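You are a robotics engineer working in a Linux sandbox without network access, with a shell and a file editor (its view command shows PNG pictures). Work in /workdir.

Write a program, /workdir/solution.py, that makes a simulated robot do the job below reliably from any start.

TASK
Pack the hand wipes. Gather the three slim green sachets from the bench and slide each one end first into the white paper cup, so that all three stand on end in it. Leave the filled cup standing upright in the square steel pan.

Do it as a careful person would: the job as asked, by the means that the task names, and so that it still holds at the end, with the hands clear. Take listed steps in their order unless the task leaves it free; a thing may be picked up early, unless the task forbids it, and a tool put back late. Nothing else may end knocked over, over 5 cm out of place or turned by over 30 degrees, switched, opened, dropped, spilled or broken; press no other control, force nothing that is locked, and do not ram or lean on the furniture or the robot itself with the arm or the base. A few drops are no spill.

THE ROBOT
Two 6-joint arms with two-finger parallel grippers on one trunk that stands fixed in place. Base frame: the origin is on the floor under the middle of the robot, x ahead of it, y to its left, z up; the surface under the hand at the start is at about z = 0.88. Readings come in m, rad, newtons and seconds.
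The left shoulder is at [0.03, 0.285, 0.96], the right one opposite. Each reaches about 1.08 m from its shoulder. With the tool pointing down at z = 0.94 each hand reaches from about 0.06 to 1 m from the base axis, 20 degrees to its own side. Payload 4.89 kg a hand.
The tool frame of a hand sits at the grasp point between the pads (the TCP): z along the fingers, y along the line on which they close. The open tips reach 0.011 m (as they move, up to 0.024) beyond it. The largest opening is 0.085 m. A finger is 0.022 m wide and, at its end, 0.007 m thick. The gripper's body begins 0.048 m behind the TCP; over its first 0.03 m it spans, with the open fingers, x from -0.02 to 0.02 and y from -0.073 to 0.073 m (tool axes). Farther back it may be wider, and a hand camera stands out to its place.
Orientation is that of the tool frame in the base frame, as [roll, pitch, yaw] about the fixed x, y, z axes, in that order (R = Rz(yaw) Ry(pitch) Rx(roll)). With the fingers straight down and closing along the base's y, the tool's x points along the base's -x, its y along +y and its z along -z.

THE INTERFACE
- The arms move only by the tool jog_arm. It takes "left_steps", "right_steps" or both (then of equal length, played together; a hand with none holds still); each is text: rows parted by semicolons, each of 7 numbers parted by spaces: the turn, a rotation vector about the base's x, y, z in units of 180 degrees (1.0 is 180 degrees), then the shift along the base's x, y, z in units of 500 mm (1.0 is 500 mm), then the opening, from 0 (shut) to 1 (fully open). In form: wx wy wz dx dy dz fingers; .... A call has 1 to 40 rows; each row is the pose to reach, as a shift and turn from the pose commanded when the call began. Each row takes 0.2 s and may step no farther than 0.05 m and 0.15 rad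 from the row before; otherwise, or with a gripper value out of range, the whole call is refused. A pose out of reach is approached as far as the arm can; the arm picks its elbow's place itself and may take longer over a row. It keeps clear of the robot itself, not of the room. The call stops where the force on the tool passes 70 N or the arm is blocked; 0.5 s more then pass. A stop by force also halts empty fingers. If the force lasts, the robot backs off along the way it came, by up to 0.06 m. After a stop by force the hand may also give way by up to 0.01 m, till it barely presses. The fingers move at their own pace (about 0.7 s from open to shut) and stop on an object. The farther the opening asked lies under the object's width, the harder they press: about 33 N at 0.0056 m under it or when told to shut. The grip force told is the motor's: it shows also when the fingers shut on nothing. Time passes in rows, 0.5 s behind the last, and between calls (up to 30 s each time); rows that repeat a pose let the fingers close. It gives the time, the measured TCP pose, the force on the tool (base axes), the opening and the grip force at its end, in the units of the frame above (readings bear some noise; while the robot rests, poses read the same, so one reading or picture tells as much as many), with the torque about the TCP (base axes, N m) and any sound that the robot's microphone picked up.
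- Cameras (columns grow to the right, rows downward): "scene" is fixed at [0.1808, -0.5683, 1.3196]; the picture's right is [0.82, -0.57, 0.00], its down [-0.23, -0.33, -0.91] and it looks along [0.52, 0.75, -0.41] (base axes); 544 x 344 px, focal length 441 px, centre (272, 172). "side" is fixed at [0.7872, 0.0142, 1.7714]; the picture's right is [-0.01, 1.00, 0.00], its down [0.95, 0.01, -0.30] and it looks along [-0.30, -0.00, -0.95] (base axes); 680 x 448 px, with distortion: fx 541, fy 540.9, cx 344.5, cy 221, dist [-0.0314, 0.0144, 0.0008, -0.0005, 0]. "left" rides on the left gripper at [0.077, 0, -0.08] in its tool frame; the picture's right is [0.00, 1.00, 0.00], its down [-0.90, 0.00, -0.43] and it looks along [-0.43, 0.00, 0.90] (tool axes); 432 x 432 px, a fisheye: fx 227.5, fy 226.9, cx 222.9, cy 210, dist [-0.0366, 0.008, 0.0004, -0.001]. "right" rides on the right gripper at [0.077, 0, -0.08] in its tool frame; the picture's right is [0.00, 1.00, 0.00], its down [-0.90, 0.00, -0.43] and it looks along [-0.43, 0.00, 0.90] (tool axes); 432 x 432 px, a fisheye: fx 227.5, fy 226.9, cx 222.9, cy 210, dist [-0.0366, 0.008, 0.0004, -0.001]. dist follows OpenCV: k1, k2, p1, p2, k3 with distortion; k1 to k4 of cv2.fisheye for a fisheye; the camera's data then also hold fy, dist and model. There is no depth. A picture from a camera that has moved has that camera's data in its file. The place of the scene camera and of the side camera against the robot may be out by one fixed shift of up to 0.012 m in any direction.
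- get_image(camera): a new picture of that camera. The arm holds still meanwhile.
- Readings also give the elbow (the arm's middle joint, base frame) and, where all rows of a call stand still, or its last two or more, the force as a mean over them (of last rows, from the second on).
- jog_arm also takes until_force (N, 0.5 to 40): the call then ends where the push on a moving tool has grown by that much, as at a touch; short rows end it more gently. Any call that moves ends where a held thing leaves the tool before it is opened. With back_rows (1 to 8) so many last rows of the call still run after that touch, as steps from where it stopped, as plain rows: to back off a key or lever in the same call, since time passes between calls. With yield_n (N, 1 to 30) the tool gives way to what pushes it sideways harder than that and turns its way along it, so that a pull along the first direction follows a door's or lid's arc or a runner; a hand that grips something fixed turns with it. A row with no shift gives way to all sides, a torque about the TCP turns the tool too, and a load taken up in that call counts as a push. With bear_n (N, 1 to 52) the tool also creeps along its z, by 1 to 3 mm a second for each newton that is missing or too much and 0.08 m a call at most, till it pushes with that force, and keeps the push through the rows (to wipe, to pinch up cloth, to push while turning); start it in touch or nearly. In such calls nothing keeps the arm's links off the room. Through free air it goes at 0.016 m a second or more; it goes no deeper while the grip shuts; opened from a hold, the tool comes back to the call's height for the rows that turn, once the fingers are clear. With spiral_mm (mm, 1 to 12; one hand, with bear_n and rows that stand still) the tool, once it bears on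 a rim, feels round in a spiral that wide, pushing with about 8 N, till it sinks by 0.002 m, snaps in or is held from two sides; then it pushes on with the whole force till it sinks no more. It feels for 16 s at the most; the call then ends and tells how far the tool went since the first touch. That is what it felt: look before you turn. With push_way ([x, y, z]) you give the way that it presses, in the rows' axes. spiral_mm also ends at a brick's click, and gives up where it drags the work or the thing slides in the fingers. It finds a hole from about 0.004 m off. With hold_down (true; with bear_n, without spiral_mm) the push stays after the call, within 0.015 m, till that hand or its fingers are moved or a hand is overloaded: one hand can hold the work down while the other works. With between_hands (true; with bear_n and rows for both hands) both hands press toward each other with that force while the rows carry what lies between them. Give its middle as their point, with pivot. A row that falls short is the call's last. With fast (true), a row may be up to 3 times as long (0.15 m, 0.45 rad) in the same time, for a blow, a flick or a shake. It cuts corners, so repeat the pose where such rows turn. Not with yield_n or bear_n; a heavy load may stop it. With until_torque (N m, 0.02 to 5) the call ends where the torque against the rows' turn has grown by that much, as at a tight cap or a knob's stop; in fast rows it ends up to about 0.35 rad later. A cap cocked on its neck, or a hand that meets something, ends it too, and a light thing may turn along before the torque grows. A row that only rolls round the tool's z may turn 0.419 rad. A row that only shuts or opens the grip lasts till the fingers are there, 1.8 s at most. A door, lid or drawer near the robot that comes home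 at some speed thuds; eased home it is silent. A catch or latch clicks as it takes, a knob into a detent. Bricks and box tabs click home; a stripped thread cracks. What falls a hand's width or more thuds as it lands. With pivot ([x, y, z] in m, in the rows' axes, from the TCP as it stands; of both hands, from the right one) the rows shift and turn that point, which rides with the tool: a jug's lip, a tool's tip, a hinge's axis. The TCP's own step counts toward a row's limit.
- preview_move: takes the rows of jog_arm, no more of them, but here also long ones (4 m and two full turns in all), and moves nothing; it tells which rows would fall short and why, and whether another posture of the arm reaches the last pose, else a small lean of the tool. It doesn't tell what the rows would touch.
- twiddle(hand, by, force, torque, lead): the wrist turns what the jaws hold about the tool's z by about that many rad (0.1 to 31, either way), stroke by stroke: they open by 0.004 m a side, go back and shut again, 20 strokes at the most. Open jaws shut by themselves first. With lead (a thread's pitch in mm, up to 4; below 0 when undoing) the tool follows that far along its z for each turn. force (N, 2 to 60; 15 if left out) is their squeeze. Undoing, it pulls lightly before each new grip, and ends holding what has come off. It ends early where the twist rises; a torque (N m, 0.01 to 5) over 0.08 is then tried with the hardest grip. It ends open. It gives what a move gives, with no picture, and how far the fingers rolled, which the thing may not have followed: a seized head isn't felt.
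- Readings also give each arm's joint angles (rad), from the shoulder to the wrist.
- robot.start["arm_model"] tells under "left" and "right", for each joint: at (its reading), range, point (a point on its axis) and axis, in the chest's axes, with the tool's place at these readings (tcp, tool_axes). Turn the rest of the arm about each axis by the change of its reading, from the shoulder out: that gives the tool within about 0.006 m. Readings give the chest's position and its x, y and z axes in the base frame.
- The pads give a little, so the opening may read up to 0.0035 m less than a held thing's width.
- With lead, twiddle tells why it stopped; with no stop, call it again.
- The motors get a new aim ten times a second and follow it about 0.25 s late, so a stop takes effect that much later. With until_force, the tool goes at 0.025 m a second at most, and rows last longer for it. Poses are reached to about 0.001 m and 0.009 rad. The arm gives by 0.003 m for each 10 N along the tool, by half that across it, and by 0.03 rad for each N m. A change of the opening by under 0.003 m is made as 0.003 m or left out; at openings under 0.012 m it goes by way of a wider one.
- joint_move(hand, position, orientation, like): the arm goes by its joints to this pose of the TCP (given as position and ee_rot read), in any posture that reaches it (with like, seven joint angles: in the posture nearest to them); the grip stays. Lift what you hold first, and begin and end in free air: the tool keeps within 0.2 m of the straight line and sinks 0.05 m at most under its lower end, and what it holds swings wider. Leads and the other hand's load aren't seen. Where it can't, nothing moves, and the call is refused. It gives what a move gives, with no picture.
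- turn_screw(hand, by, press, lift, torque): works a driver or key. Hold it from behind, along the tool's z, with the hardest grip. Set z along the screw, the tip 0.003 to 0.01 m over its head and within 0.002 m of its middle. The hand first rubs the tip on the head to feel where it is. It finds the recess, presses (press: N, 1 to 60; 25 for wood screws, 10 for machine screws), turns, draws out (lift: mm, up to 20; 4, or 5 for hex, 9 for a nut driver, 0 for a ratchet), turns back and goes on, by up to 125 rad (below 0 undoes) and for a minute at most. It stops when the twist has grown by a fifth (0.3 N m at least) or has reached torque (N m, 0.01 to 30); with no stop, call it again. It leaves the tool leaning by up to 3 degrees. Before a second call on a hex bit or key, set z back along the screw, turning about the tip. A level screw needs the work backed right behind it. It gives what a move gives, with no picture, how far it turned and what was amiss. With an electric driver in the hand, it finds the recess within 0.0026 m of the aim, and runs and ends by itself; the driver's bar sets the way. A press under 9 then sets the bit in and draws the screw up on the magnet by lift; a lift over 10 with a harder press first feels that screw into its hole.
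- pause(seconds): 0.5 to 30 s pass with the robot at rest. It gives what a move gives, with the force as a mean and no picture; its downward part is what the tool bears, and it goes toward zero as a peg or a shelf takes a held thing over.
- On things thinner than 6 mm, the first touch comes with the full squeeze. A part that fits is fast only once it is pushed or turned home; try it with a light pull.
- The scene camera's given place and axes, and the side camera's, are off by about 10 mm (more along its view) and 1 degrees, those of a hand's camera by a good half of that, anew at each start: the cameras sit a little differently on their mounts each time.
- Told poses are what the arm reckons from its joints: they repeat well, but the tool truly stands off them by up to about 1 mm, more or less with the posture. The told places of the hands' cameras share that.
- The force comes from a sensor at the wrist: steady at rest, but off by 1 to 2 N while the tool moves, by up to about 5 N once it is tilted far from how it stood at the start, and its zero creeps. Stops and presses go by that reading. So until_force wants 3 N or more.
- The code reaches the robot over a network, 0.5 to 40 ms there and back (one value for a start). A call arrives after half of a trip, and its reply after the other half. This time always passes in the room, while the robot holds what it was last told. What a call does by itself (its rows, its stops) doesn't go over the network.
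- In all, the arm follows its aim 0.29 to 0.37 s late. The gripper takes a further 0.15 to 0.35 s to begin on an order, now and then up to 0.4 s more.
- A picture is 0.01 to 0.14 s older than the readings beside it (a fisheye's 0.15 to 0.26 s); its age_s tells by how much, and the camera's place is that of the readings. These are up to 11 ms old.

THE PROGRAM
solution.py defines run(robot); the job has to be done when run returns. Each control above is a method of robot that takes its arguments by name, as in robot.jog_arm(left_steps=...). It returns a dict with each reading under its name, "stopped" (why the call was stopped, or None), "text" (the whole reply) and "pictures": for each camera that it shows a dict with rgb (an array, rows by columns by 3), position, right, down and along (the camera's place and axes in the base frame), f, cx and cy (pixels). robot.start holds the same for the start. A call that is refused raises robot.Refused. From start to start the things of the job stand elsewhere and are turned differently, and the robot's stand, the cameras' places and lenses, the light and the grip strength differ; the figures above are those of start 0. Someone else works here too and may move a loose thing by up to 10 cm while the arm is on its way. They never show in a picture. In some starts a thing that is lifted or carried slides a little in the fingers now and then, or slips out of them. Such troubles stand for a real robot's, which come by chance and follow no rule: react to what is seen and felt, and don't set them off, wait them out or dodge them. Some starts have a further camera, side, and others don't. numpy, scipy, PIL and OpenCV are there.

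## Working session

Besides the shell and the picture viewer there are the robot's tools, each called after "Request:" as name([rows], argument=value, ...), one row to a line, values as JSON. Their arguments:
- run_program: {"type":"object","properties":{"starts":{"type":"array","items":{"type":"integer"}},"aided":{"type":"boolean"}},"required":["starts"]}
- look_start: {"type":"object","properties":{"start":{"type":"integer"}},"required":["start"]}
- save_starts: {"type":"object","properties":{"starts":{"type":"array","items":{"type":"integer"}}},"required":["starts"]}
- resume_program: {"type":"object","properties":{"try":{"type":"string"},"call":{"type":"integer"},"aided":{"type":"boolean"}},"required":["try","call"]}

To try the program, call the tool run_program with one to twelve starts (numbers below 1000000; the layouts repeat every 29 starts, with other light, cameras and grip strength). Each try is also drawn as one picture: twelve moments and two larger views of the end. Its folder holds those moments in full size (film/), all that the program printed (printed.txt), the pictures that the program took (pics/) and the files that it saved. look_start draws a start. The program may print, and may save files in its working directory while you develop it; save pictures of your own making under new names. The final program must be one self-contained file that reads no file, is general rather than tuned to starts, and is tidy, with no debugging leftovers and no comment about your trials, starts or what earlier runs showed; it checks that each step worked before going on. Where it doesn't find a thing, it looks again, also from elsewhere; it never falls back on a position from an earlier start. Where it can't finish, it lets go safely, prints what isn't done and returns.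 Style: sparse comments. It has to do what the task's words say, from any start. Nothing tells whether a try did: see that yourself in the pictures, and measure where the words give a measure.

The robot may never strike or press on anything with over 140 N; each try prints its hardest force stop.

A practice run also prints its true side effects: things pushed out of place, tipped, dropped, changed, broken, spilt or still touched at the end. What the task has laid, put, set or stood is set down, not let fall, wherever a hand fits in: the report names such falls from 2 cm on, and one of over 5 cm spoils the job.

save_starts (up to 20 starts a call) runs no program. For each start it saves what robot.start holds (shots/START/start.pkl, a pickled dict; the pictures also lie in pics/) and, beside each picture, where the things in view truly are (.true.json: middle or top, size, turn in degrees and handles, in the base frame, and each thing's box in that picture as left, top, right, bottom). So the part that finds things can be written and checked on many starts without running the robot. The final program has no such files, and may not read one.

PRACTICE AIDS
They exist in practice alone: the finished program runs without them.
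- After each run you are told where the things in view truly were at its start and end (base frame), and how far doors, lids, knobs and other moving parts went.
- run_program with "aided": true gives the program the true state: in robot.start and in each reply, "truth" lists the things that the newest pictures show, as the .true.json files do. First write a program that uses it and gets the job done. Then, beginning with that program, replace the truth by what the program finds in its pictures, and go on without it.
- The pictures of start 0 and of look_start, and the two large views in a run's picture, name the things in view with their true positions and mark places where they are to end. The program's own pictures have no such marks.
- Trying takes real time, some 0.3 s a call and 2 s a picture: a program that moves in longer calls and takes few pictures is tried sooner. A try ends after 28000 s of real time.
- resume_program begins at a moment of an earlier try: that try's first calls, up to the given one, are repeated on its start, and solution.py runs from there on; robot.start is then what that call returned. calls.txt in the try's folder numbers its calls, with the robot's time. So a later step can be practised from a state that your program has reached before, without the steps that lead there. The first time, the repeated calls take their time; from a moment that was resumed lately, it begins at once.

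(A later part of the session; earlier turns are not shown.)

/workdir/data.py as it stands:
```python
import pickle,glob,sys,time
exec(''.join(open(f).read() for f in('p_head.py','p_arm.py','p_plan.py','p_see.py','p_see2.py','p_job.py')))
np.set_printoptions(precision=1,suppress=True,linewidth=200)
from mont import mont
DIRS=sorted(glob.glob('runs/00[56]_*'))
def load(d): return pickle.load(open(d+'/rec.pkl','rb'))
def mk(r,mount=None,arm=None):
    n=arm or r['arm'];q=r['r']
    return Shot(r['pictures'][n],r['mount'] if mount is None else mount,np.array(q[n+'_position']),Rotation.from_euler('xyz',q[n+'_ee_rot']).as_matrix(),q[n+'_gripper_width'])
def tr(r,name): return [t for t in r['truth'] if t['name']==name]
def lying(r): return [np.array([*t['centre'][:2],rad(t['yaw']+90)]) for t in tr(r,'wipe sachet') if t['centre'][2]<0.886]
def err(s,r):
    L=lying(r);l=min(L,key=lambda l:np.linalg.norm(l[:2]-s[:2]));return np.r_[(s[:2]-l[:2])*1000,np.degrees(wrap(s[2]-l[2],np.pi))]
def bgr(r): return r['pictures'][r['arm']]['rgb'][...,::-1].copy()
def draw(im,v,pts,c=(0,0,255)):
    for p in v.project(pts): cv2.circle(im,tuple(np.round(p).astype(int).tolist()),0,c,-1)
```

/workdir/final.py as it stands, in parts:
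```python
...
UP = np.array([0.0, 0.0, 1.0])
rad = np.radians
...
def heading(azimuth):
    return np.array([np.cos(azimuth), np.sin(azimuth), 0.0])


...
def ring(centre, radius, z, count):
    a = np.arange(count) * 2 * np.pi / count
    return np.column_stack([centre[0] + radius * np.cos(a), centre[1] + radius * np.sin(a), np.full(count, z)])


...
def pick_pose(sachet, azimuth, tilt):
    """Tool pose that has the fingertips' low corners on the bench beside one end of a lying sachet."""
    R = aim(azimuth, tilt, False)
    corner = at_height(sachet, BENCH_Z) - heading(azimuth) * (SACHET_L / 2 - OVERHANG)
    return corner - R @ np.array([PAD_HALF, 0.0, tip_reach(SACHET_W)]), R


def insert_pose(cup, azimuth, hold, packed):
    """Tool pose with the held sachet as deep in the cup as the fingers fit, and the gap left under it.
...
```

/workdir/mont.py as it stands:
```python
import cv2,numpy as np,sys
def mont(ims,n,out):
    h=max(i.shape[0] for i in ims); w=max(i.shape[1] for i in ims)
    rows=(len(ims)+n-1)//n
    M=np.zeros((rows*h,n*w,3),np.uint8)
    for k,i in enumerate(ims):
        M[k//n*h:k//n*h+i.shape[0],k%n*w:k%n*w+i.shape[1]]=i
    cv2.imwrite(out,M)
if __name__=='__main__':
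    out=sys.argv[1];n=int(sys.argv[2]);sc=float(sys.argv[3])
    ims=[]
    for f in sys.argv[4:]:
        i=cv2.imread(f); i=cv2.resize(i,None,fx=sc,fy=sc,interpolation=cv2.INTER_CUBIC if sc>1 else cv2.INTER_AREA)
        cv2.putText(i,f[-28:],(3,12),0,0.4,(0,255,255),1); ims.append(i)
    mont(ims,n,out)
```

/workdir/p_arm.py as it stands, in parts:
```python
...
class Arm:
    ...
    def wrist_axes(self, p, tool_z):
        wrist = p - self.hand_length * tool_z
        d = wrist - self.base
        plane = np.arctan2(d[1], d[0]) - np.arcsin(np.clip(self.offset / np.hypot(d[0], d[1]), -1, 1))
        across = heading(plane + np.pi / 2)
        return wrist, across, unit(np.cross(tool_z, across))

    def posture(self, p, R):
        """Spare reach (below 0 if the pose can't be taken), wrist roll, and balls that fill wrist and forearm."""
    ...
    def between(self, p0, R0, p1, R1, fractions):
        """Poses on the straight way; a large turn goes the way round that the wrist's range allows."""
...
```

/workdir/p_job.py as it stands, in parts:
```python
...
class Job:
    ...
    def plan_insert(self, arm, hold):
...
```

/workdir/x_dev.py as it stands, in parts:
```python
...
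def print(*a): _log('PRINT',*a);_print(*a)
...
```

Request:
run_program(starts=[147,120,121,122,123,124,125,126,127,128])

```text
start 147: the program ran to its end; ended at 254 s after 127 calls; force stops 0; side effects: none; picture: runs/009_start147/film.png
truly, at the start (base frame, m): wipe sachet middle [0.681, -0.17, 0.882], turned -90.0 degrees; wipes cup top [0.99, 0.072, 0.886], turned -79.0 degrees; wipe sachet middle [0.681, 0.01, 0.882], turned -90.0 degrees; wipe sachet middle [0.681, -0.08, 0.882], turned -90.0 degrees; paper cup middle [0.99, 0.072, 0.934], turned -79.0 degrees; steel pan top [0.734, 0.295, 0.884], turned 24.0 degrees; steel food pan middle [0.734, 0.295, 0.93], turned 24.0 degrees
truly, at the end (base frame, m): wipe sachet middle [0.721, 0.295, 0.938], turned 112.0 degrees; wipes cup top [0.733, 0.296, 0.89], turned -65.0 degrees; wipe sachet middle [0.742, 0.303, 0.939], turned 112.0 degrees; wipe sachet middle [0.746, 0.303, 0.939], turned 112.0 degrees; paper cup middle [0.733, 0.296, 0.938], turned -65.0 degrees; steel pan top [0.734, 0.295, 0.884], turned 24.0 degrees; steel food pan middle [0.734, 0.295, 0.93], turned 24.0 degrees; top utensil cabinet drawer middle [0.838, 0.265, 0.749], slid to 0.0 (shut 0.0, open 0.475)
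truly, parts that move: supplies cabinet drawer slides from 0 (shut) to 475 (open) mm: 0 at the start, 0 to 0 on the way, 0 at the end; top utensil cabinet drawer slides from 0 (shut) to 475 (open) mm: 0 at the start, 0 to 0 on the way, 0 at the end; spray bottle trigger turns from 0 (shut) to 20 (open) degrees: -0 at the start, -0 to -0 on the way, -0 at the end; second utensil cabinet drawer slides from 0 (shut) to 475 (open) mm: 0 at the start, 0 to 0 on the way, 0 at the end

start 120: the program ran to its end; ended at 257 s after 127 calls; force stops 0; side effects: none; picture: runs/009_start120/film.png
truly, at the start (base frame, m): wipe sachet middle [0.631, -0.12, 0.882], turned -90.0 degrees; wipes cup top [0.812, 0.038, 0.886], turned 83.0 degrees; wipe sachet middle [0.631, 0.06, 0.882], turned -90.0 degrees; wipe sachet middle [0.631, -0.03, 0.882], turned -90.0 degrees; paper cup middle [0.812, 0.038, 0.934], turned 83.0 degrees; steel pan top [0.723, 0.275, 0.884], turned -168.0 degrees; steel food pan middle [0.723, 0.275, 0.93], turned -168.0 degrees; dinner plate middle [0.945, -0.28, 0.892], turned -90.0 degrees; supplies cabinet drawer middle [0.787, -0.215, 0.744], slid to 0.0 (shut 0.0, open 0.475); mug middle [0.87, -0.5, 0.927], turned -130.0 degrees
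truly, at the end (base frame, m): wipe sachet middle [0.734, 0.276, 0.939], turned 92.0 degrees; wipes cup top [0.724, 0.276, 0.89], turned 73.0 degrees; wipe sachet middle [0.739, 0.279, 0.939], turned 92.0 degrees; wipe sachet middle [0.73, 0.277, 0.939], turned 92.0 degrees; paper cup middle [0.724, 0.276, 0.938], turned 73.0 degrees; steel pan top [0.723, 0.275, 0.884], turned -168.0 degrees; steel food pan middle [0.723, 0.275, 0.93], turned -168.0 degrees; dish brush middle [0.665, -0.57, 0.9], turned -90.0 degrees; top utensil cabinet drawer middle [0.788, 0.315, 0.749], slid to 0.0 (shut 0.0, open 0.475)
truly, parts that move: supplies cabinet drawer slides from 0 (shut) to 475 (open) mm: 0 at the start, 0 to 0 on the way, 0 at the end; dial turns from 0 (shut) to 355 (open) degrees: 0 at the start, 0 to 0 on the way, 0 at the end; top utensil cabinet drawer slides from 0 (shut) to 475 (open) mm: 0 at the start, 0 to 0 on the way, 0 at the end; second utensil cabinet drawer slides from 0 (shut) to 475 (open) mm: 0 at the start, 0 to 0 on the way, 0 at the end

start 121: the program ran to its end; ended at 914 s after 405 calls; force stops 0; side effects: wipe on the floor; wipe was dropped, not set down; picture: runs/009_start121/film.png
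truly, at the start (base frame, m): wipe sachet middle [0.581, -0.22, 0.882], turned -90.0 degrees; wipes cup top [0.779, 0.022, 0.886], turned -46.0 degrees; wipe sachet middle [0.581, -0.04, 0.882], turned -90.0 degrees; wipe sachet middle [0.581, -0.13, 0.882], turned -90.0 degrees; paper cup middle [0.779, 0.022, 0.934], turned -46.0 degrees; steel pan top [0.632, 0.296, 0.884], turned 174.0 degrees; steel food pan middle [0.632, 0.296, 0.93], turned 174.0 degrees; dinner plate middle [0.895, -0.38, 0.892], turned -90.0 degrees; supplies cabinet drawer middle [0.737, -0.315, 0.744], slid to 0.0 (shut 0.0, open 0.475); fork middle [0.942, -0.188, 0.883], turned -88.0 degrees; fork middle [0.95, -0.222, 0.883], turned -93.0 degrees; mug middle [0.82, -0.6, 0.927], turned -130.0 degrees
truly, at the end (base frame, m): wipe sachet middle [0.506, 0.317, 0.882], turned 61.0 degrees; wipes cup top [0.779, 0.022, 0.886], turned -46.0 degrees; wipe sachet middle [0.729, 0.688, 0.882], turned -110.0 degrees; wipe sachet middle [0.477, 0.592, 0.002], turned -3.0 degrees; paper cup middle [0.779, 0.022, 0.934], turned -46.0 degrees; steel pan top [0.632, 0.296, 0.884], turned 174.0 degrees; steel food pan middle [0.632, 0.296, 0.93], turned 174.0 degrees; dish brush middle [0.615, -0.67, 0.9], turned -90.0 degrees
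truly, parts that move: supplies cabinet drawer slides from 0 (shut) to 475 (open) mm: 0 at the start, 0 to 0 on the way, 0 at the end; top utensil cabinet drawer slides from 0 (shut) to 475 (open) mm: 0 at the start, 0 to 0 on the way, 0 at the end; spray bottle trigger turns from 0 (shut) to 20 (open) degrees: -0 at the start, -0 to -0 on the way, -0 at the end; second utensil cabinet drawer slides from 0 (shut) to 475 (open) mm: 0 at the start, 0 to 0 on the way, 0 at the end
Looking again: the left arm was stopped: it fell short.
Looking again: the cup isn't where it was.
Looking again: the left arm was stopped: it fell short.
Looking again: the cup isn't where it was.
Looking again: the cup isn't where it was.
Looking again: the cup isn't where it was.
Looking again: the cup isn't where it was.
Looking again: the cup isn't where it was.
Looking again: the cup isn't where it was.
Looking again: the cup isn't where it was.
Stopped: too many setbacks.
Not done: only 0 of the 3 sachets were put in the cup.
Not done: the filled cup wasn't seen standing in the pan.

start 122: the program ran to its end; ended at 263 s after 127 calls; force stops 0; side effects: none; picture: runs/009_start122/film.png
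truly, at the start (base frame, m): wipe sachet middle [0.631, -0.17, 0.882], turned -90.0 degrees; wipes cup top [0.791, -0.087, 0.886], turned 46.0 degrees; wipe sachet middle [0.631, 0.01, 0.882], turned -90.0 degrees; wipe sachet middle [0.631, -0.08, 0.882], turned -90.0 degrees; paper cup middle [0.791, -0.087, 0.934], turned 46.0 degrees; steel pan top [0.73, 0.364, 0.884], turned 155.0 degrees; steel food pan middle [0.73, 0.364, 0.93], turned 155.0 degrees; supplies cabinet drawer middle [0.787, -0.265, 0.744], slid to 0.0 (shut 0.0, open 0.475); dinner plate middle [0.945, -0.33, 0.892], turned -90.0 degrees; mug middle [0.87, -0.55, 0.927], turned -130.0 degrees; dish brush middle [0.665, -0.62, 0.9], turned -90.0 degrees
truly, at the end (base frame, m): wipe sachet middle [0.737, 0.367, 0.939], turned 111.0 degrees; wipes cup top [0.73, 0.364, 0.89], turned 65.0 degrees; wipe sachet middle [0.745, 0.372, 0.939], turned 115.0 degrees; wipe sachet middle [0.742, 0.366, 0.939], turned 113.0 degrees; paper cup middle [0.73, 0.364, 0.938], turned 65.0 degrees; steel pan top [0.73, 0.364, 0.884], turned 155.0 degrees; steel food pan middle [0.73, 0.364, 0.93], turned 155.0 degrees; dish brush middle [0.665, -0.62, 0.9], turned -90.0 degrees; top utensil cabinet drawer middle [0.788, 0.265, 0.749], slid to 0.0 (shut 0.0, open 0.475)
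truly, parts that move: supplies cabinet drawer slides from 0 (shut) to 475 (open) mm: 0 at the start, 0 to 0 on the way, 0 at the end; top utensil cabinet drawer slides from 0 (shut) to 475 (open) mm: 0 at the start, 0 to 0 on the way, 0 at the end; second utensil cabinet drawer slides from 0 (shut) to 475 (open) mm: 0 at the start, 0 to 0 on the way, 0 at the end

start 123: the program ran to its end; ended at 265 s after 127 calls; force stops 0; side effects: none; picture: runs/009_start123/film.png
truly, at the start (base frame, m): wipe sachet middle [0.631, -0.17, 0.882], turned -90.0 degrees; wipes cup top [0.798, -0.082, 0.886], turned 12.0 degrees; wipe sachet middle [0.631, 0.01, 0.882], turned -90.0 degrees; wipe sachet middle [0.631, -0.08, 0.882], turned -90.0 degrees; paper cup middle [0.798, -0.082, 0.934], turned 12.0 degrees; steel pan top [0.639, 0.271, 0.884], turned -8.0 degrees; steel food pan middle [0.639, 0.271, 0.93], turned -8.0 degrees
truly, at the end (base frame, m): wipe sachet middle [0.649, 0.277, 0.939], turned 113.0 degrees; wipes cup top [0.639, 0.272, 0.89], turned 41.0 degrees; wipe sachet middle [0.644, 0.274, 0.938], turned 114.0 degrees; wipe sachet middle [0.654, 0.275, 0.939], turned 113.0 degrees; paper cup middle [0.639, 0.272, 0.938], turned 41.0 degrees; steel pan top [0.639, 0.271, 0.884], turned -8.0 degrees; steel food pan middle [0.639, 0.271, 0.93], turned -8.0 degrees; dish brush middle [0.665, -0.62, 0.9], turned -90.0 degrees
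truly, parts that move: supplies cabinet drawer slides from 0 (shut) to 475 (open) mm: 0 at the start, 0 to 0 on the way, 0 at the end; top utensil cabinet drawer slides from 0 (shut) to 475 (open) mm: 0 at the start, 0 to 0 on the way, 0 at the end; second utensil cabinet drawer slides from 0 (shut) to 475 (open) mm: 0 at the start, 0 to 0 on the way, 0 at the end

start 124: the program ran to its end; ended at 894 s after 389 calls; force stops 0; side effects: wipe on the floor; wipe was dropped, not set down; picture: runs/009_start124/film.png
truly, at the start (base frame, m): wipe sachet middle [0.631, -0.22, 0.882], turned -90.0 degrees; wipes cup top [0.923, -0.019, 0.886], turned -99.0 degrees; wipe sachet middle [0.631, -0.04, 0.882], turned -90.0 degrees; wipe sachet middle [0.631, -0.13, 0.882], turned -90.0 degrees; paper cup middle [0.923, -0.019, 0.934], turned -99.0 degrees; steel pan top [0.634, 0.293, 0.884], turned -105.0 degrees; steel food pan middle [0.634, 0.293, 0.93], turned -105.0 degrees; supplies cabinet drawer middle [0.787, -0.315, 0.744], slid to 0.0 (shut 0.0, open 0.475); dinner plate middle [0.945, -0.38, 0.892], turned -90.0 degrees
truly, at the end (base frame, m): wipe sachet middle [0.634, -0.218, 0.882], turned -91.0 degrees; wipes cup top [0.923, -0.019, 0.886], turned -99.0 degrees; wipe sachet middle [0.378, 0.497, 0.002], turned 44.0 degrees; wipe sachet middle [0.642, -0.127, 0.882], turned -92.0 degrees; paper cup middle [0.923, -0.019, 0.934], turned -99.0 degrees; steel pan top [0.634, 0.293, 0.884], turned -105.0 degrees; supplies cabinet drawer middle [0.787, -0.315, 0.744], slid to 0.0 (shut 0.0, open 0.475); dish brush middle [0.665, -0.67, 0.9], turned -90.0 degrees; dinner plate middle [0.945, -0.38, 0.892], turned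 -90.0 degrees
truly, parts that move: supplies cabinet drawer slides from 0 (shut) to 475 (open) mm: 0 at the start, 0 to 0 on the way, 0 at the end; top utensil cabinet drawer slides from 0 (shut) to 475 (open) mm: 0 at the start, 0 to 0 on the way, 0 at the end; second utensil cabinet drawer slides from 0 (shut) to 475 (open) mm: 0 at the start, 0 to 0 on the way, 0 at the end; spray bottle trigger turns from 0 (shut) to 20 (open) degrees: -0 at the start, -0 to -0 on the way, -0 at the end
Looking again: the left arm was stopped: it fell short.
Looking again: the left arm was stopped: it fell short.
Looking again: the left arm was stopped: it fell short.
Looking again: the left arm was stopped: it fell short.
Looking again: the cup isn't where it was.
Looking again: the cup isn't where it was.
Looking again: the cup isn't where it was.
Looking again: the cup isn't where it was.
Looking again: the cup isn't where it was.
Looking again: the cup isn't where it was.
Stopped: too many setbacks.
Not done: only 0 of the 3 sachets were put in the cup.
Not done: the filled cup wasn't seen standing in the pan.

start 125: the program ran to its end; ended at 209 s after 101 calls; force stops 0; side effects: wipes cup tipped; wipes cup was dropped, not set down; picture: runs/009_start125/film.png
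truly, at the start (base frame, m): wipe sachet middle [0.631, -0.12, 0.882], turned -90.0 degrees; wipes cup top [0.858, 0.029, 0.886], turned -25.0 degrees; wipe sachet middle [0.631, 0.06, 0.882], turned -90.0 degrees; wipe sachet middle [0.631, -0.03, 0.882], turned -90.0 degrees; paper cup middle [0.858, 0.029, 0.934], turned -25.0 degrees; steel pan top [0.727, 0.35, 0.884], turned -63.0 degrees; steel food pan middle [0.727, 0.35, 0.93], turned -63.0 degrees
truly, at the end (base frame, m): wipe sachet middle [0.631, -0.12, 0.882], turned -90.0 degrees; wipes cup top [0.792, 0.177, 0.909], turned 19.0 degrees; wipe sachet middle [0.631, 0.06, 0.882], turned -90.0 degrees; wipe sachet middle [0.818, 0.134, 0.894], turned 32.0 degrees; paper cup middle [0.819, 0.137, 0.912], turned 19.0 degrees; steel pan top [0.727, 0.35, 0.884], turned -63.0 degrees; mug middle [0.87, -0.5, 0.927], turned -130.0 degrees; dinner plate middle [0.945, -0.28, 0.892], turned -90.0 degrees; mug middle [1.01, -0.52, 0.927], turned -70.0 degrees; measuring jug middle [1.19, -0.4, 0.952], turned -110.0 degrees; lid middle [1.19, -0.62, 1.14], turned -105.0 degrees; tumbler middle [0.86, -0.65, 0.926], turned -90.0 degrees; spray bottle middle [1.21, -0.21, 1.015], turned -150.0 degrees; fork middle [1.0, -0.122, 0.883], turned -93.0 degrees; grease remover jug middle [1.19, -0.62, 1.014], turned -105.0 degrees; tumbler middle [1.0, -0.68, 0.926], turned -90.0 degrees
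truly, parts that move: dial turns from 0 (shut) to 355 (open) degrees: 0 at the start, 0 to 0 on the way, 0 at the end; supplies cabinet drawer slides from 0 (shut) to 475 (open) mm: 0 at the start, 0 to 0 on the way, 0 at the end; top utensil cabinet drawer slides from 0 (shut) to 475 (open) mm: 0 at the start, 0 to 0 on the way, 0 at the end; spray bottle trigger turns from 0 (shut) to 20 (open) degrees: -0 at the start, -0 to -0 on the way, -0 at the end
Looking again: the cup isn't where it was.
Stopped: the cup or the pan can't be seen.
Not done: only 1 of the 3 sachets were put in the cup.
Not done: the filled cup wasn't seen standing in the pan.

start 126: the program ran to its end; ended at 301 s after 141 calls; force stops 0; side effects: none; picture: runs/009_start126/film.png
truly, at the start (base frame, m): wipe sachet middle [0.581, -0.12, 0.882], turned -90.0 degrees; wipes cup top [0.782, -0.059, 0.886], turned -81.0 degrees; wipe sachet middle [0.581, 0.06, 0.882], turned -90.0 degrees; wipe sachet middle [0.581, -0.03, 0.882], turned -90.0 degrees; paper cup middle [0.782, -0.059, 0.934], turned -81.0 degrees; steel pan top [0.646, 0.468, 0.884], turned 179.0 degrees; steel food pan middle [0.646, 0.468, 0.93], turned 179.0 degrees; top utensil cabinet drawer middle [0.738, 0.315, 0.749], slid to 0.0 (shut 0.0, open 0.475); supplies cabinet drawer middle [0.737, -0.215, 0.744], slid to 0.0 (shut 0.0, open 0.475); dinner plate middle [0.895, -0.28, 0.892], turned -90.0 degrees
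truly, at the end (base frame, m): wipe sachet middle [0.656, 0.47, 0.938], turned 115.0 degrees; wipes cup top [0.647, 0.468, 0.89], turned -49.0 degrees; wipe sachet middle [0.646, 0.468, 0.938], turned 99.0 degrees; wipe sachet middle [0.659, 0.474, 0.938], turned 115.0 degrees; paper cup middle [0.647, 0.468, 0.938], turned -49.0 degrees; steel pan top [0.646, 0.468, 0.884], turned 179.0 degrees; steel food pan middle [0.646, 0.468, 0.93], turned 179.0 degrees; dish brush middle [0.615, -0.57, 0.9], turned -90.0 degrees; top utensil cabinet drawer middle [0.738, 0.315, 0.749], slid to 0.0 (shut 0.0, open 0.475)
truly, parts that move: top utensil cabinet drawer slides from 0 (shut) to 475 (open) mm: 0 at the start, 0 to 0 on the way, 0 at the end; supplies cabinet drawer slides from 0 (shut) to 475 (open) mm: 0 at the start, 0 to 0 on the way, 0 at the end; dial turns from 0 (shut) to 355 (open) degrees: 0 at the start, 0 to 0 on the way, 0 at the end; second utensil cabinet drawer slides from 0 (shut) to 475 (open) mm: 0 at the start, 0 to 0 on the way, 0 at the end; spray bottle trigger turns from 0 (shut) to 20 (open) degrees: -0 at the start, -0 to -0 on the way, -0 at the end
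Looking again: the cup isn't where it was.

start 127: the program ran to its end; ended at 296 s after 140 calls; force stops 0; side effects: none; picture: runs/009_start127/film.png
truly, at the start (base frame, m): wipe sachet middle [0.631, -0.17, 0.882], turned -90.0 degrees; wipes cup top [0.889, 0.002, 0.886], turned -94.0 degrees; wipe sachet middle [0.631, 0.01, 0.882], turned -90.0 degrees; wipe sachet middle [0.631, -0.08, 0.882], turned -90.0 degrees; paper cup middle [0.889, 0.002, 0.934], turned -94.0 degrees; steel pan top [0.786, 0.324, 0.884], turned 127.0 degrees; steel food pan middle [0.786, 0.324, 0.93], turned 127.0 degrees; top utensil cabinet drawer middle [0.788, 0.265, 0.749], slid to 0.0 (shut 0.0, open 0.475)
truly, at the end (base frame, m): wipe sachet middle [0.796, 0.322, 0.939], turned 106.0 degrees; wipes cup top [0.786, 0.323, 0.89], turned -62.0 degrees; wipe sachet middle [0.802, 0.326, 0.939], turned 104.0 degrees; wipe sachet middle [0.772, 0.317, 0.938], turned 109.0 degrees; paper cup middle [0.786, 0.323, 0.938], turned -62.0 degrees; steel pan top [0.786, 0.324, 0.884], turned 127.0 degrees; steel food pan middle [0.786, 0.324, 0.93], turned 127.0 degrees; top utensil cabinet drawer middle [0.788, 0.265, 0.749], slid to 0.0 (shut 0.0, open 0.475); dish brush middle [0.665, -0.62, 0.9], turned -90.0 degrees
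truly, parts that move: top utensil cabinet drawer slides from 0 (shut) to 475 (open) mm: 0 at the start, 0 to 0 on the way, 0 at the end; supplies cabinet drawer slides from 0 (shut) to 475 (open) mm: 0 at the start, 0 to 0 on the way, 0 at the end; spray bottle trigger turns from 0 (shut) to 20 (open) degrees: -0 at the start, -0 to -0 on the way, -0 at the end; second utensil cabinet drawer slides from 0 (shut) to 475 (open) mm: 0 at the start, 0 to 0 on the way, 0 at the end
Looking again: the cup isn't where it was.

start 128: the program ran to its end; ended at 206 s after 101 calls; force stops 0; side effects: wipes cup tipped; wipes cup was dropped, not set down; wipe was dropped, not set down; picture: runs/009_start128/film.png
truly, at the start (base frame, m): wipe sachet middle [0.581, -0.12, 0.882], turned -90.0 degrees; wipes cup top [0.811, 0.163, 0.886], turned 62.0 degrees; wipe sachet middle [0.581, 0.06, 0.882], turned -90.0 degrees; wipe sachet middle [0.581, -0.03, 0.882], turned -90.0 degrees; paper cup middle [0.811, 0.163, 0.934], turned 62.0 degrees; steel pan top [0.649, 0.261, 0.884], turned -111.0 degrees; steel food pan middle [0.649, 0.261, 0.93], turned -111.0 degrees
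truly, at the end (base frame, m): wipe sachet middle [0.752, 0.221, 0.882], turned -171.0 degrees; wipes cup top [0.823, 0.082, 0.909], turned -125.0 degrees; wipe sachet middle [0.581, 0.06, 0.882], turned -90.0 degrees; wipe sachet middle [0.581, -0.03, 0.882], turned -90.0 degrees; paper cup middle [0.779, 0.102, 0.913], turned -125.0 degrees; steel pan top [0.649, 0.261, 0.884], turned -111.0 degrees; mug middle [0.82, -0.5, 0.927], turned -130.0 degrees; dinner plate middle [0.895, -0.28, 0.892], turned -90.0 degrees; mug middle [0.96, -0.52, 0.927], turned -70.0 degrees; measuring jug middle [1.14, -0.4, 0.952], turned -110.0 degrees; lid middle [1.14, -0.62, 1.14], turned -105.0 degrees; tumbler middle [0.81, -0.65, 0.926], turned -90.0 degrees; fork middle [0.95, -0.122, 0.883], turned -93.0 degrees; spray bottle middle [1.16, -0.21, 1.015], turned -150.0 degrees; fork middle [0.942, -0.088, 0.883], turned -88.0 degrees; tumbler middle [0.95, -0.68, 0.926], turned -90.0 degrees
truly, parts that move: supplies cabinet drawer slides from 0 (shut) to 475 (open) mm: 0 at the start, 0 to 0 on the way, 0 at the end; top utensil cabinet drawer slides from 0 (shut) to 475 (open) mm: 0 at the start, 0 to 0 on the way, 0 at the end; spray bottle trigger turns from 0 (shut) to 20 (open) degrees: -0 at the start, -0 to -0 on the way, -0 at the end; dial turns from 0 (shut) to 355 (open) degrees: 0 at the start, 0 to 0 on the way, 0 at the end
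Looking again: the cup isn't where it was.
Stopped: the cup or the pan can't be seen.
Not done: only 1 of the 3 sachets were put in the cup.
Not done: the filled cup wasn't seen standing in the pan.
```

```bash
cd /workdir && for n in 121 124 125 128; do echo == $n; awk '/cheapest/{f=1} f' runs/009_start$n/log.txt | grep -v "survey" | head -$([ $n -gt 124 ] && echo 19 || echo 17) | cut -c1-170; done; for n in 126 127; do echo == $n; grep -B4 -A1 PRINT runs/009_start$n/log.txt | cut -c1-150; done
```

```text
== 121
  51.6 cheapest ('a sachet', 0.0, 'left', [array([ 0.5806, -0.1308, -0.0027]), 0.6981317007977318, array([0.  , 0.  , 0.11])])
  62.9 look 14 pick left
  62.9 fit_sachets ([[0.5803, -0.1303, -0.002]], array([1.]), 1, '')
  67.8 feel (0.0002, [0.7, -1.8, 0.5], '')
  67.8 look 15 pick left
  67.8 fit_sachets ([[0.5804, -0.1304, -0.0045]], array([1.]), 1, '')
  69.5 feel (0.0004, [0.6, -1.9, 0.2], '')
  71.2 feel (0.0054, [0.2, -1.7, 0.8], 'stopped in row 6 (left hand): the force on the tool changed by as much')
  73.0 grip (0.036, 0.041, 18.4)
  82.7 PRINT Looking again: the left arm was stopped: it fell short.
 101.0 feel (0.6343, [0.3, -2.1, 0.0], '')
 102.8 grip (0.052, 0.0519, 0.2)
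 131.3 fit_rim ('cup', array([0.5922, 0.6326, 0.    ]), 0.53, 6)
 131.3 fit_rim ('cup', array([0.6236, 0.6294, 0.    ]), 0.36, 6)
 131.3 fit_rim ('cup', array([0.6516, 0.63  , 0.    ]), 0.24, 6)
 131.3 fit_rim ('cup', array([0.6824, 0.6332, 0.    ]), 0.33, 6)
 131.3 fit_rim ('pan', array([0.6312, 0.296 , 3.0309]), 0.69, 6)
== 124
  54.6 cheapest ('a sachet', 0.0, 'left', [array([ 0.6313, -0.1293, -0.0024]), 0.6981317007977318, array([0.  , 0.  , 0.11])])
  66.1 look 14 pick left
  66.1 fit_sachets ([[0.6308, -0.1289, -0.0036]], array([1.]), 1, '')
  71.2 feel (0.0006, [-0.9, -0.1, 0.1], '')
  71.2 look 15 pick left
  71.2 fit_sachets ([[0.6303, -0.1288, -0.0034]], array([1.]), 1, '')
  73.1 feel (0.0002, [-0.4, -0.4, 0.9], '')
  75.1 feel (0.0054, [-0.6, -0.1, 1.6], 'stopped in row 7 (left hand): the force on the tool changed by as much')
  77.2 grip (0.036, 0.0408, 17.8)
  92.2 look 16 watch_sachet left
  92.2 fit_hold (42.9, array([0.007, 0.   ]), 0.93)
  92.2 fit_rim ('cup', array([0.5298, 0.4328, 0.    ]), 0.07, 1)
  92.2 fit_rim ('cup', array([0.4144, 0.5578, 0.    ]), 0.45, 1)
  92.2 fit_rim ('cup', array([0.4304, 0.3562, 0.    ]), 0.26, 1)
  92.2 fit_rim ('cup', array([0.6484, 0.3306, 0.    ]), 0.24, 1)
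  92.2 fit_rim ('cup', array([0.5756, 0.349 , 0.    ]), 0.18, 1)
  93.5 PRINT Looking again: the left arm was stopped: it fell short.
== 125
  53.8 cheapest ('a sachet', 0.05, 'left', [array([ 0.6292, -0.0303, -0.0005]), 0.6981317007977318, array([0.  , 0.  , 0.11])])
  65.1 look 14 pick left
  65.1 fit_sachets ([[0.6291, -0.0298, -0.0043]], array([1.]), 1, '')
  70.1 feel (0.0008, [0.4, 0.7, 0.3], '')
  70.1 look 15 pick left
  70.1 fit_sachets ([[0.6292, -0.0297, -0.0032]], array([1.]), 1, '')
  71.9 feel (0.0007, [0.5, 0.3, -0.4], '')
  73.9 feel (0.005, [0.8, 0.8, 0.5], 'stopped in row 7 (left hand): the force on the tool changed by as much')
  76.0 grip (0.036, 0.0408, 18.8)
  87.2 look 16 watch_sachet left
  87.2 fit_hold (41.4, array([ 0.007, -0.003]), 0.88)
  87.2 fit_rim ('cup', array([0.8554, 0.0292, 0.    ]), 0.7, 1)
  89.6 look 17 insert left
  89.6 fit_rim ('cup', array([0.858 , 0.0282, 0.    ]), 0.62, 1)
  95.7 feel (0.0005, [0.9, 1.2, -0.5], '')
  97.6 grip (0.045, 0.0436, 0.0)
 101.0 look 18 insert left
 101.0 fit_rim ('cup', array([0.8544, 0.0316, 0.    ]), 0.3, 1)
 101.0 PRINT Looking again: the cup isn't where it was.
== 128
  50.3 cheapest ('a sachet', 0.09, 'left', [array([ 0.5809, -0.1195,  0.0163]), 0.6981317007977318, array([0.  , 0.  , 0.11])])
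  61.8 look 14 pick left
  61.8 fit_sachets ([[0.5811, -0.1189, -0.0019]], array([1.]), 1, '')
  66.7 feel (0.0003, [0.6, -0.9, 0.8], '')
  66.7 look 15 pick left
  66.7 fit_sachets ([[0.5818, -0.1187, -0.0043]], array([1.]), 1, '')
  68.4 feel (0.0002, [0.8, -0.9, 0.7], '')
  70.2 feel (0.0055, [1.5, -0.9, 1.6], 'stopped in row 7 (left hand): the force on the tool changed by as much')
  72.1 grip (0.036, 0.0409, 24.9)
  83.0 look 16 watch_sachet left
  83.0 fit_hold (45.0, array([ 0.01 , -0.002]), 0.88)
  83.0 fit_rim ('cup', array([0.81  , 0.1642, 0.    ]), 0.72, 1)
  85.3 look 17 insert left
  85.3 fit_rim ('cup', array([0.8126, 0.163 , 0.    ]), 0.65, 1)
  91.2 feel (0.0008, [1.2, -1.4, 2.9], '')
  93.0 grip (0.045, 0.0437, 0.0)
  96.2 look 18 insert left
  96.2 fit_rim ('cup', array([0.8082, 0.165 , 0.    ]), 0.28, 1)
  96.2 PRINT Looking again: the cup isn't where it was.
== 126
  98.7 feel (0.0005, [-1.4, -1.1, -0.1], '')
 100.4 grip (0.045, 0.0441, 0.1)
 103.9 look 18 insert left
 103.9 fit_rim ('cup', array([ 0.778 , -0.0548,  0.    ]), 0.08, 1)
 103.9 PRINT Looking again: the cup isn't where it was.
 114.6 look 19 survey left
== 127
  97.0 feel (0.0007, [2.3, 0.8, -0.2], '')
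  99.1 grip (0.045, 0.0418, 0.0)
 102.6 look 18 insert left
 102.6 fit_rim ('cup', array([0.8978, 0.0032, 0.    ]), 0.12, 1)
 102.6 PRINT Looking again: the cup isn't where it was.
 113.0 look 19 survey left
```

```bash
cd /workdir && cat > t11.py <<'EOF'
exec(open('data.py').read())
ims=[]
for n in(125,128,126,127):
    R=load('runs/009_start%d'%n)
    for i in(17,18): im=bgr(R[i]);cv2.putText(im,'%d %d'%(n,i),(3,12),0,.5,(0,255,255));ims.append(im)
for n,c in((121,(0.5922,0.6326)),(124,(0.5298,0.4328))):
    R=load('runs/009_start%d'%n)
    for i in(8,13):
        im=bgr(R[i]);draw(im,mk(R[i]),ring(c,.04,.988,40));ims.append(im)
mont(ims,4,'v/a.png')
EOF
timeout 100 python3 t11.py; for n in 121 124; do grep "fit_rim ('cup'" runs/009_start$n/log.txt | head -4; done; sed -n '40,58p' runs/009_start125/calls.txt | tr '\n' ';'
```

```text
  51.6 fit_rim ('cup', array([0.7788, 0.0212, 0.    ]), 0.45, 6)
  51.6 fit_rim ('cup', array([ 1.0768, -0.079 ,  0.    ]), 0.12, 6)
  51.6 fit_rim ('cup', array([0.5968, 0.6308, 0.    ]), 0.48, 6)
  51.6 fit_rim ('cup', array([ 1.1472, -0.31  ,  0.    ]), 0.11, 6)
  54.6 fit_rim ('cup', array([ 0.9234, -0.0186,  0.    ]), 0.43, 6)
  54.6 fit_rim ('cup', array([ 1.1324, -0.0826,  0.    ]), 0.11, 6)
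  54.6 fit_rim ('cup', array([0.523 , 0.4378, 0.    ]), 0.51, 6)
  54.6 fit_rim ('cup', array([0.6558, 0.6408, 0.    ]), 0.39, 6)
40 80.7 s jog_arm;41 87.2 s jog_arm;42 87.2 s get_image;43 89.6 s jog_arm;44 89.6 s get_image;45 90.6 s jog_arm;46 95.7 s jog_arm;47 97.6 s jog_arm;48 99.3 s jog_arm;49 101.0 s jog_arm;50 101.0 s get_image;51 102.5 s jog_arm;52 104.4 s jog_arm;53 111.1 s jog_arm;54 111.1 s get_image;55 114.2 s jog_arm;56 114.3 s get_image;57 117.0 s jog_arm;58 117.0 s get_image;
```

View /workdir/v/a.png

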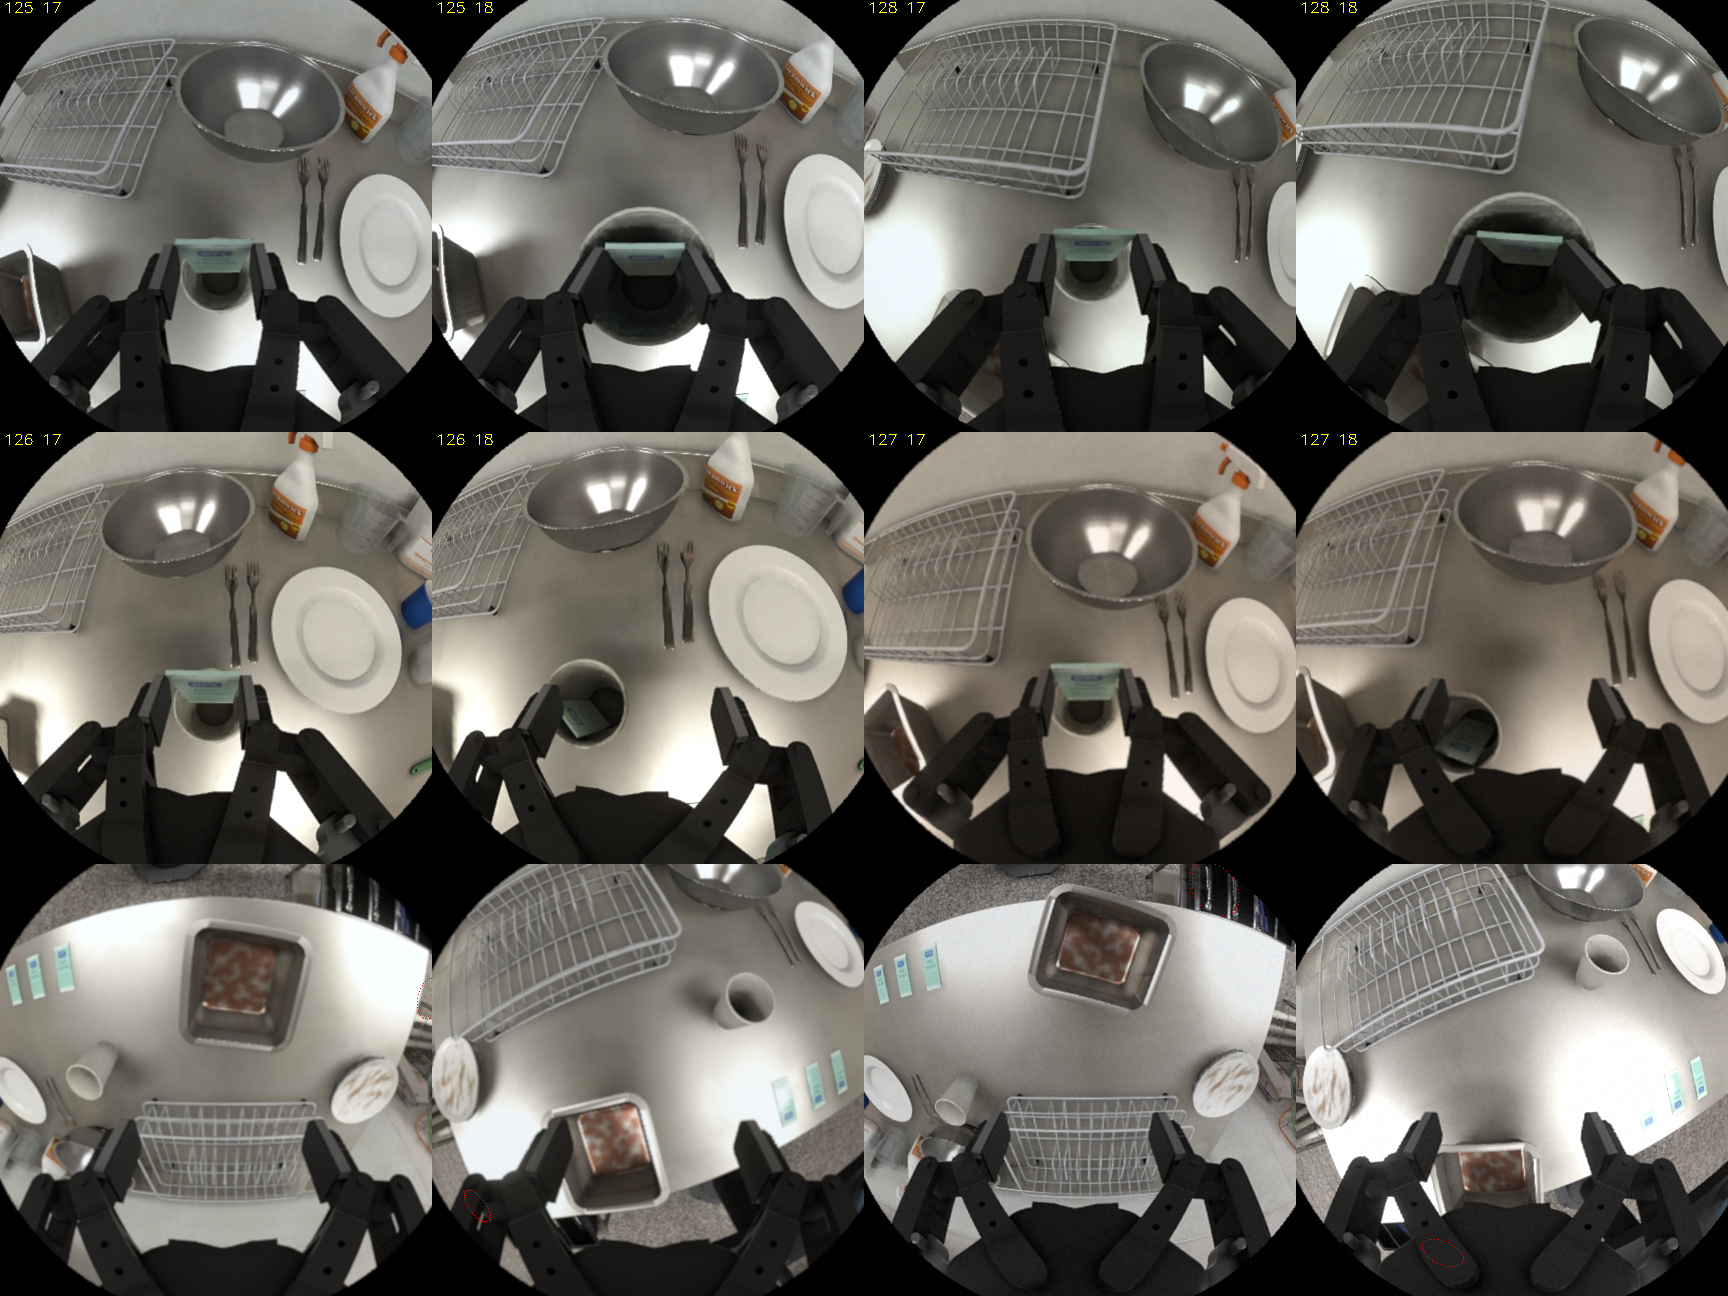

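```bash
cd /workdir && cat > t12.py <<'EOF'
exec(open('data.py').read())
np.set_printoptions(precision=2)
st=pickle.load(open('shots/5/start.pkl','rb'))
print([np.round(r,2).tolist() for r in st['arm_model']['left']['range']])
class Rb: start=st
j=Job(Rb);j.cup=np.array([.5968,.6308,0]);j.pan=np.array([.6312,.296,3.03]);a=j.arms[0]
c,az=j.plan_insert(a,(rad(40),.007,0));print(c,np.degrees(az))
p,R,gap=insert_pose(j.cup,az,(rad(40),.007,0),0);p=p+UP*.105-heading(az)*.085
p0,R0=pick_pose(np.array([.58,-.13,0]),0,rad(40));p0[2]=1.06
for q,S in a.between(p0,R0,p,R,np.linspace(0,1,9)):
    w,ac,out=a.wrist_axes(q,S[:,2]);print(q,np.round(a.posture(q,S)[:2],3),'wrist',w,'z.across %.2f'%(S[:,2]@ac))
R=load('runs/009_start121')
for r in R[15:18]: print(r['tag'],r['r']['left_position'],r['r']['left_joint angles'],r['r']['left_elbow'])
EOF
timeout 100 python3 t12.py; sed -n '38,48p' runs/009_start121/calls.txt | tr '\n' ';'
```

```text
[[-2.97, 2.97], [-1.66, 1.95], [0.0, 0.0], [0.03, 2.86], [-1.15, 4.76], [-2.97, 2.97], [-3.05, 3.05]]
0.0 0.0
[ 0.53 -0.13  1.06] [ 0.23 -0.7 ] wrist [ 0.38 -0.13  1.25] z.across 0.48
[ 0.53 -0.03  1.07] [ 0.3  -0.21] wrist [ 0.37 -0.04  1.25] z.across 0.44
[0.52 0.06 1.07] [0.25 0.31] wrist [0.37 0.05 1.25] z.across 0.39
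[0.52 0.16 1.08] [0.19 0.86] wrist [0.36 0.14 1.26] z.across 0.30
[0.52 0.25 1.08] [0.14 1.46] wrist [0.35 0.24 1.26] z.across 0.15
[0.51 0.35 1.09] [0.1  2.09] wrist [0.35 0.33 1.26] z.across -0.08
[0.51 0.44 1.09] [0.1  2.76] wrist [0.34 0.43 1.27] z.across -0.34
[0.51 0.54 1.1 ] [ 0.11 -2.86] wrist [0.33 0.53 1.27] z.across -0.53
[0.5  0.63 1.11] [ 0.15 -2.24] wrist [0.33 0.63 1.28] z.across -0.62
pick [0.5323, -0.1301, 0.9319] [0.836, 0.574, 0.0, 1.686, 2.775, 2.07, 0.7] [0.209, 0.2437, 1.3169]
survey [0.6466, 0.2674, 1.2033] [0.033, 0.147, 0.0, 1.309, 1.627, 1.574, 0.037] [0.1219, 0.4111, 1.38]
survey [0.5767, -0.0123, 1.1705] [0.562, 0.262, 0.0, 1.314, 1.874, 1.752, 0.532] [0.149, 0.3551, 1.3711]
38 76.0 s jog_arm;39 77.4 s jog_arm;40 82.7 s jog_arm;41 91.3 s jog_arm;42 97.3 s jog_arm;43 98.3 s jog_arm;44 99.3 s jog_arm;45 101.0 s jog_arm;46 102.8 s jog_arm;47 104.4 s jog_arm;48 113.0 s jog_arm;
```

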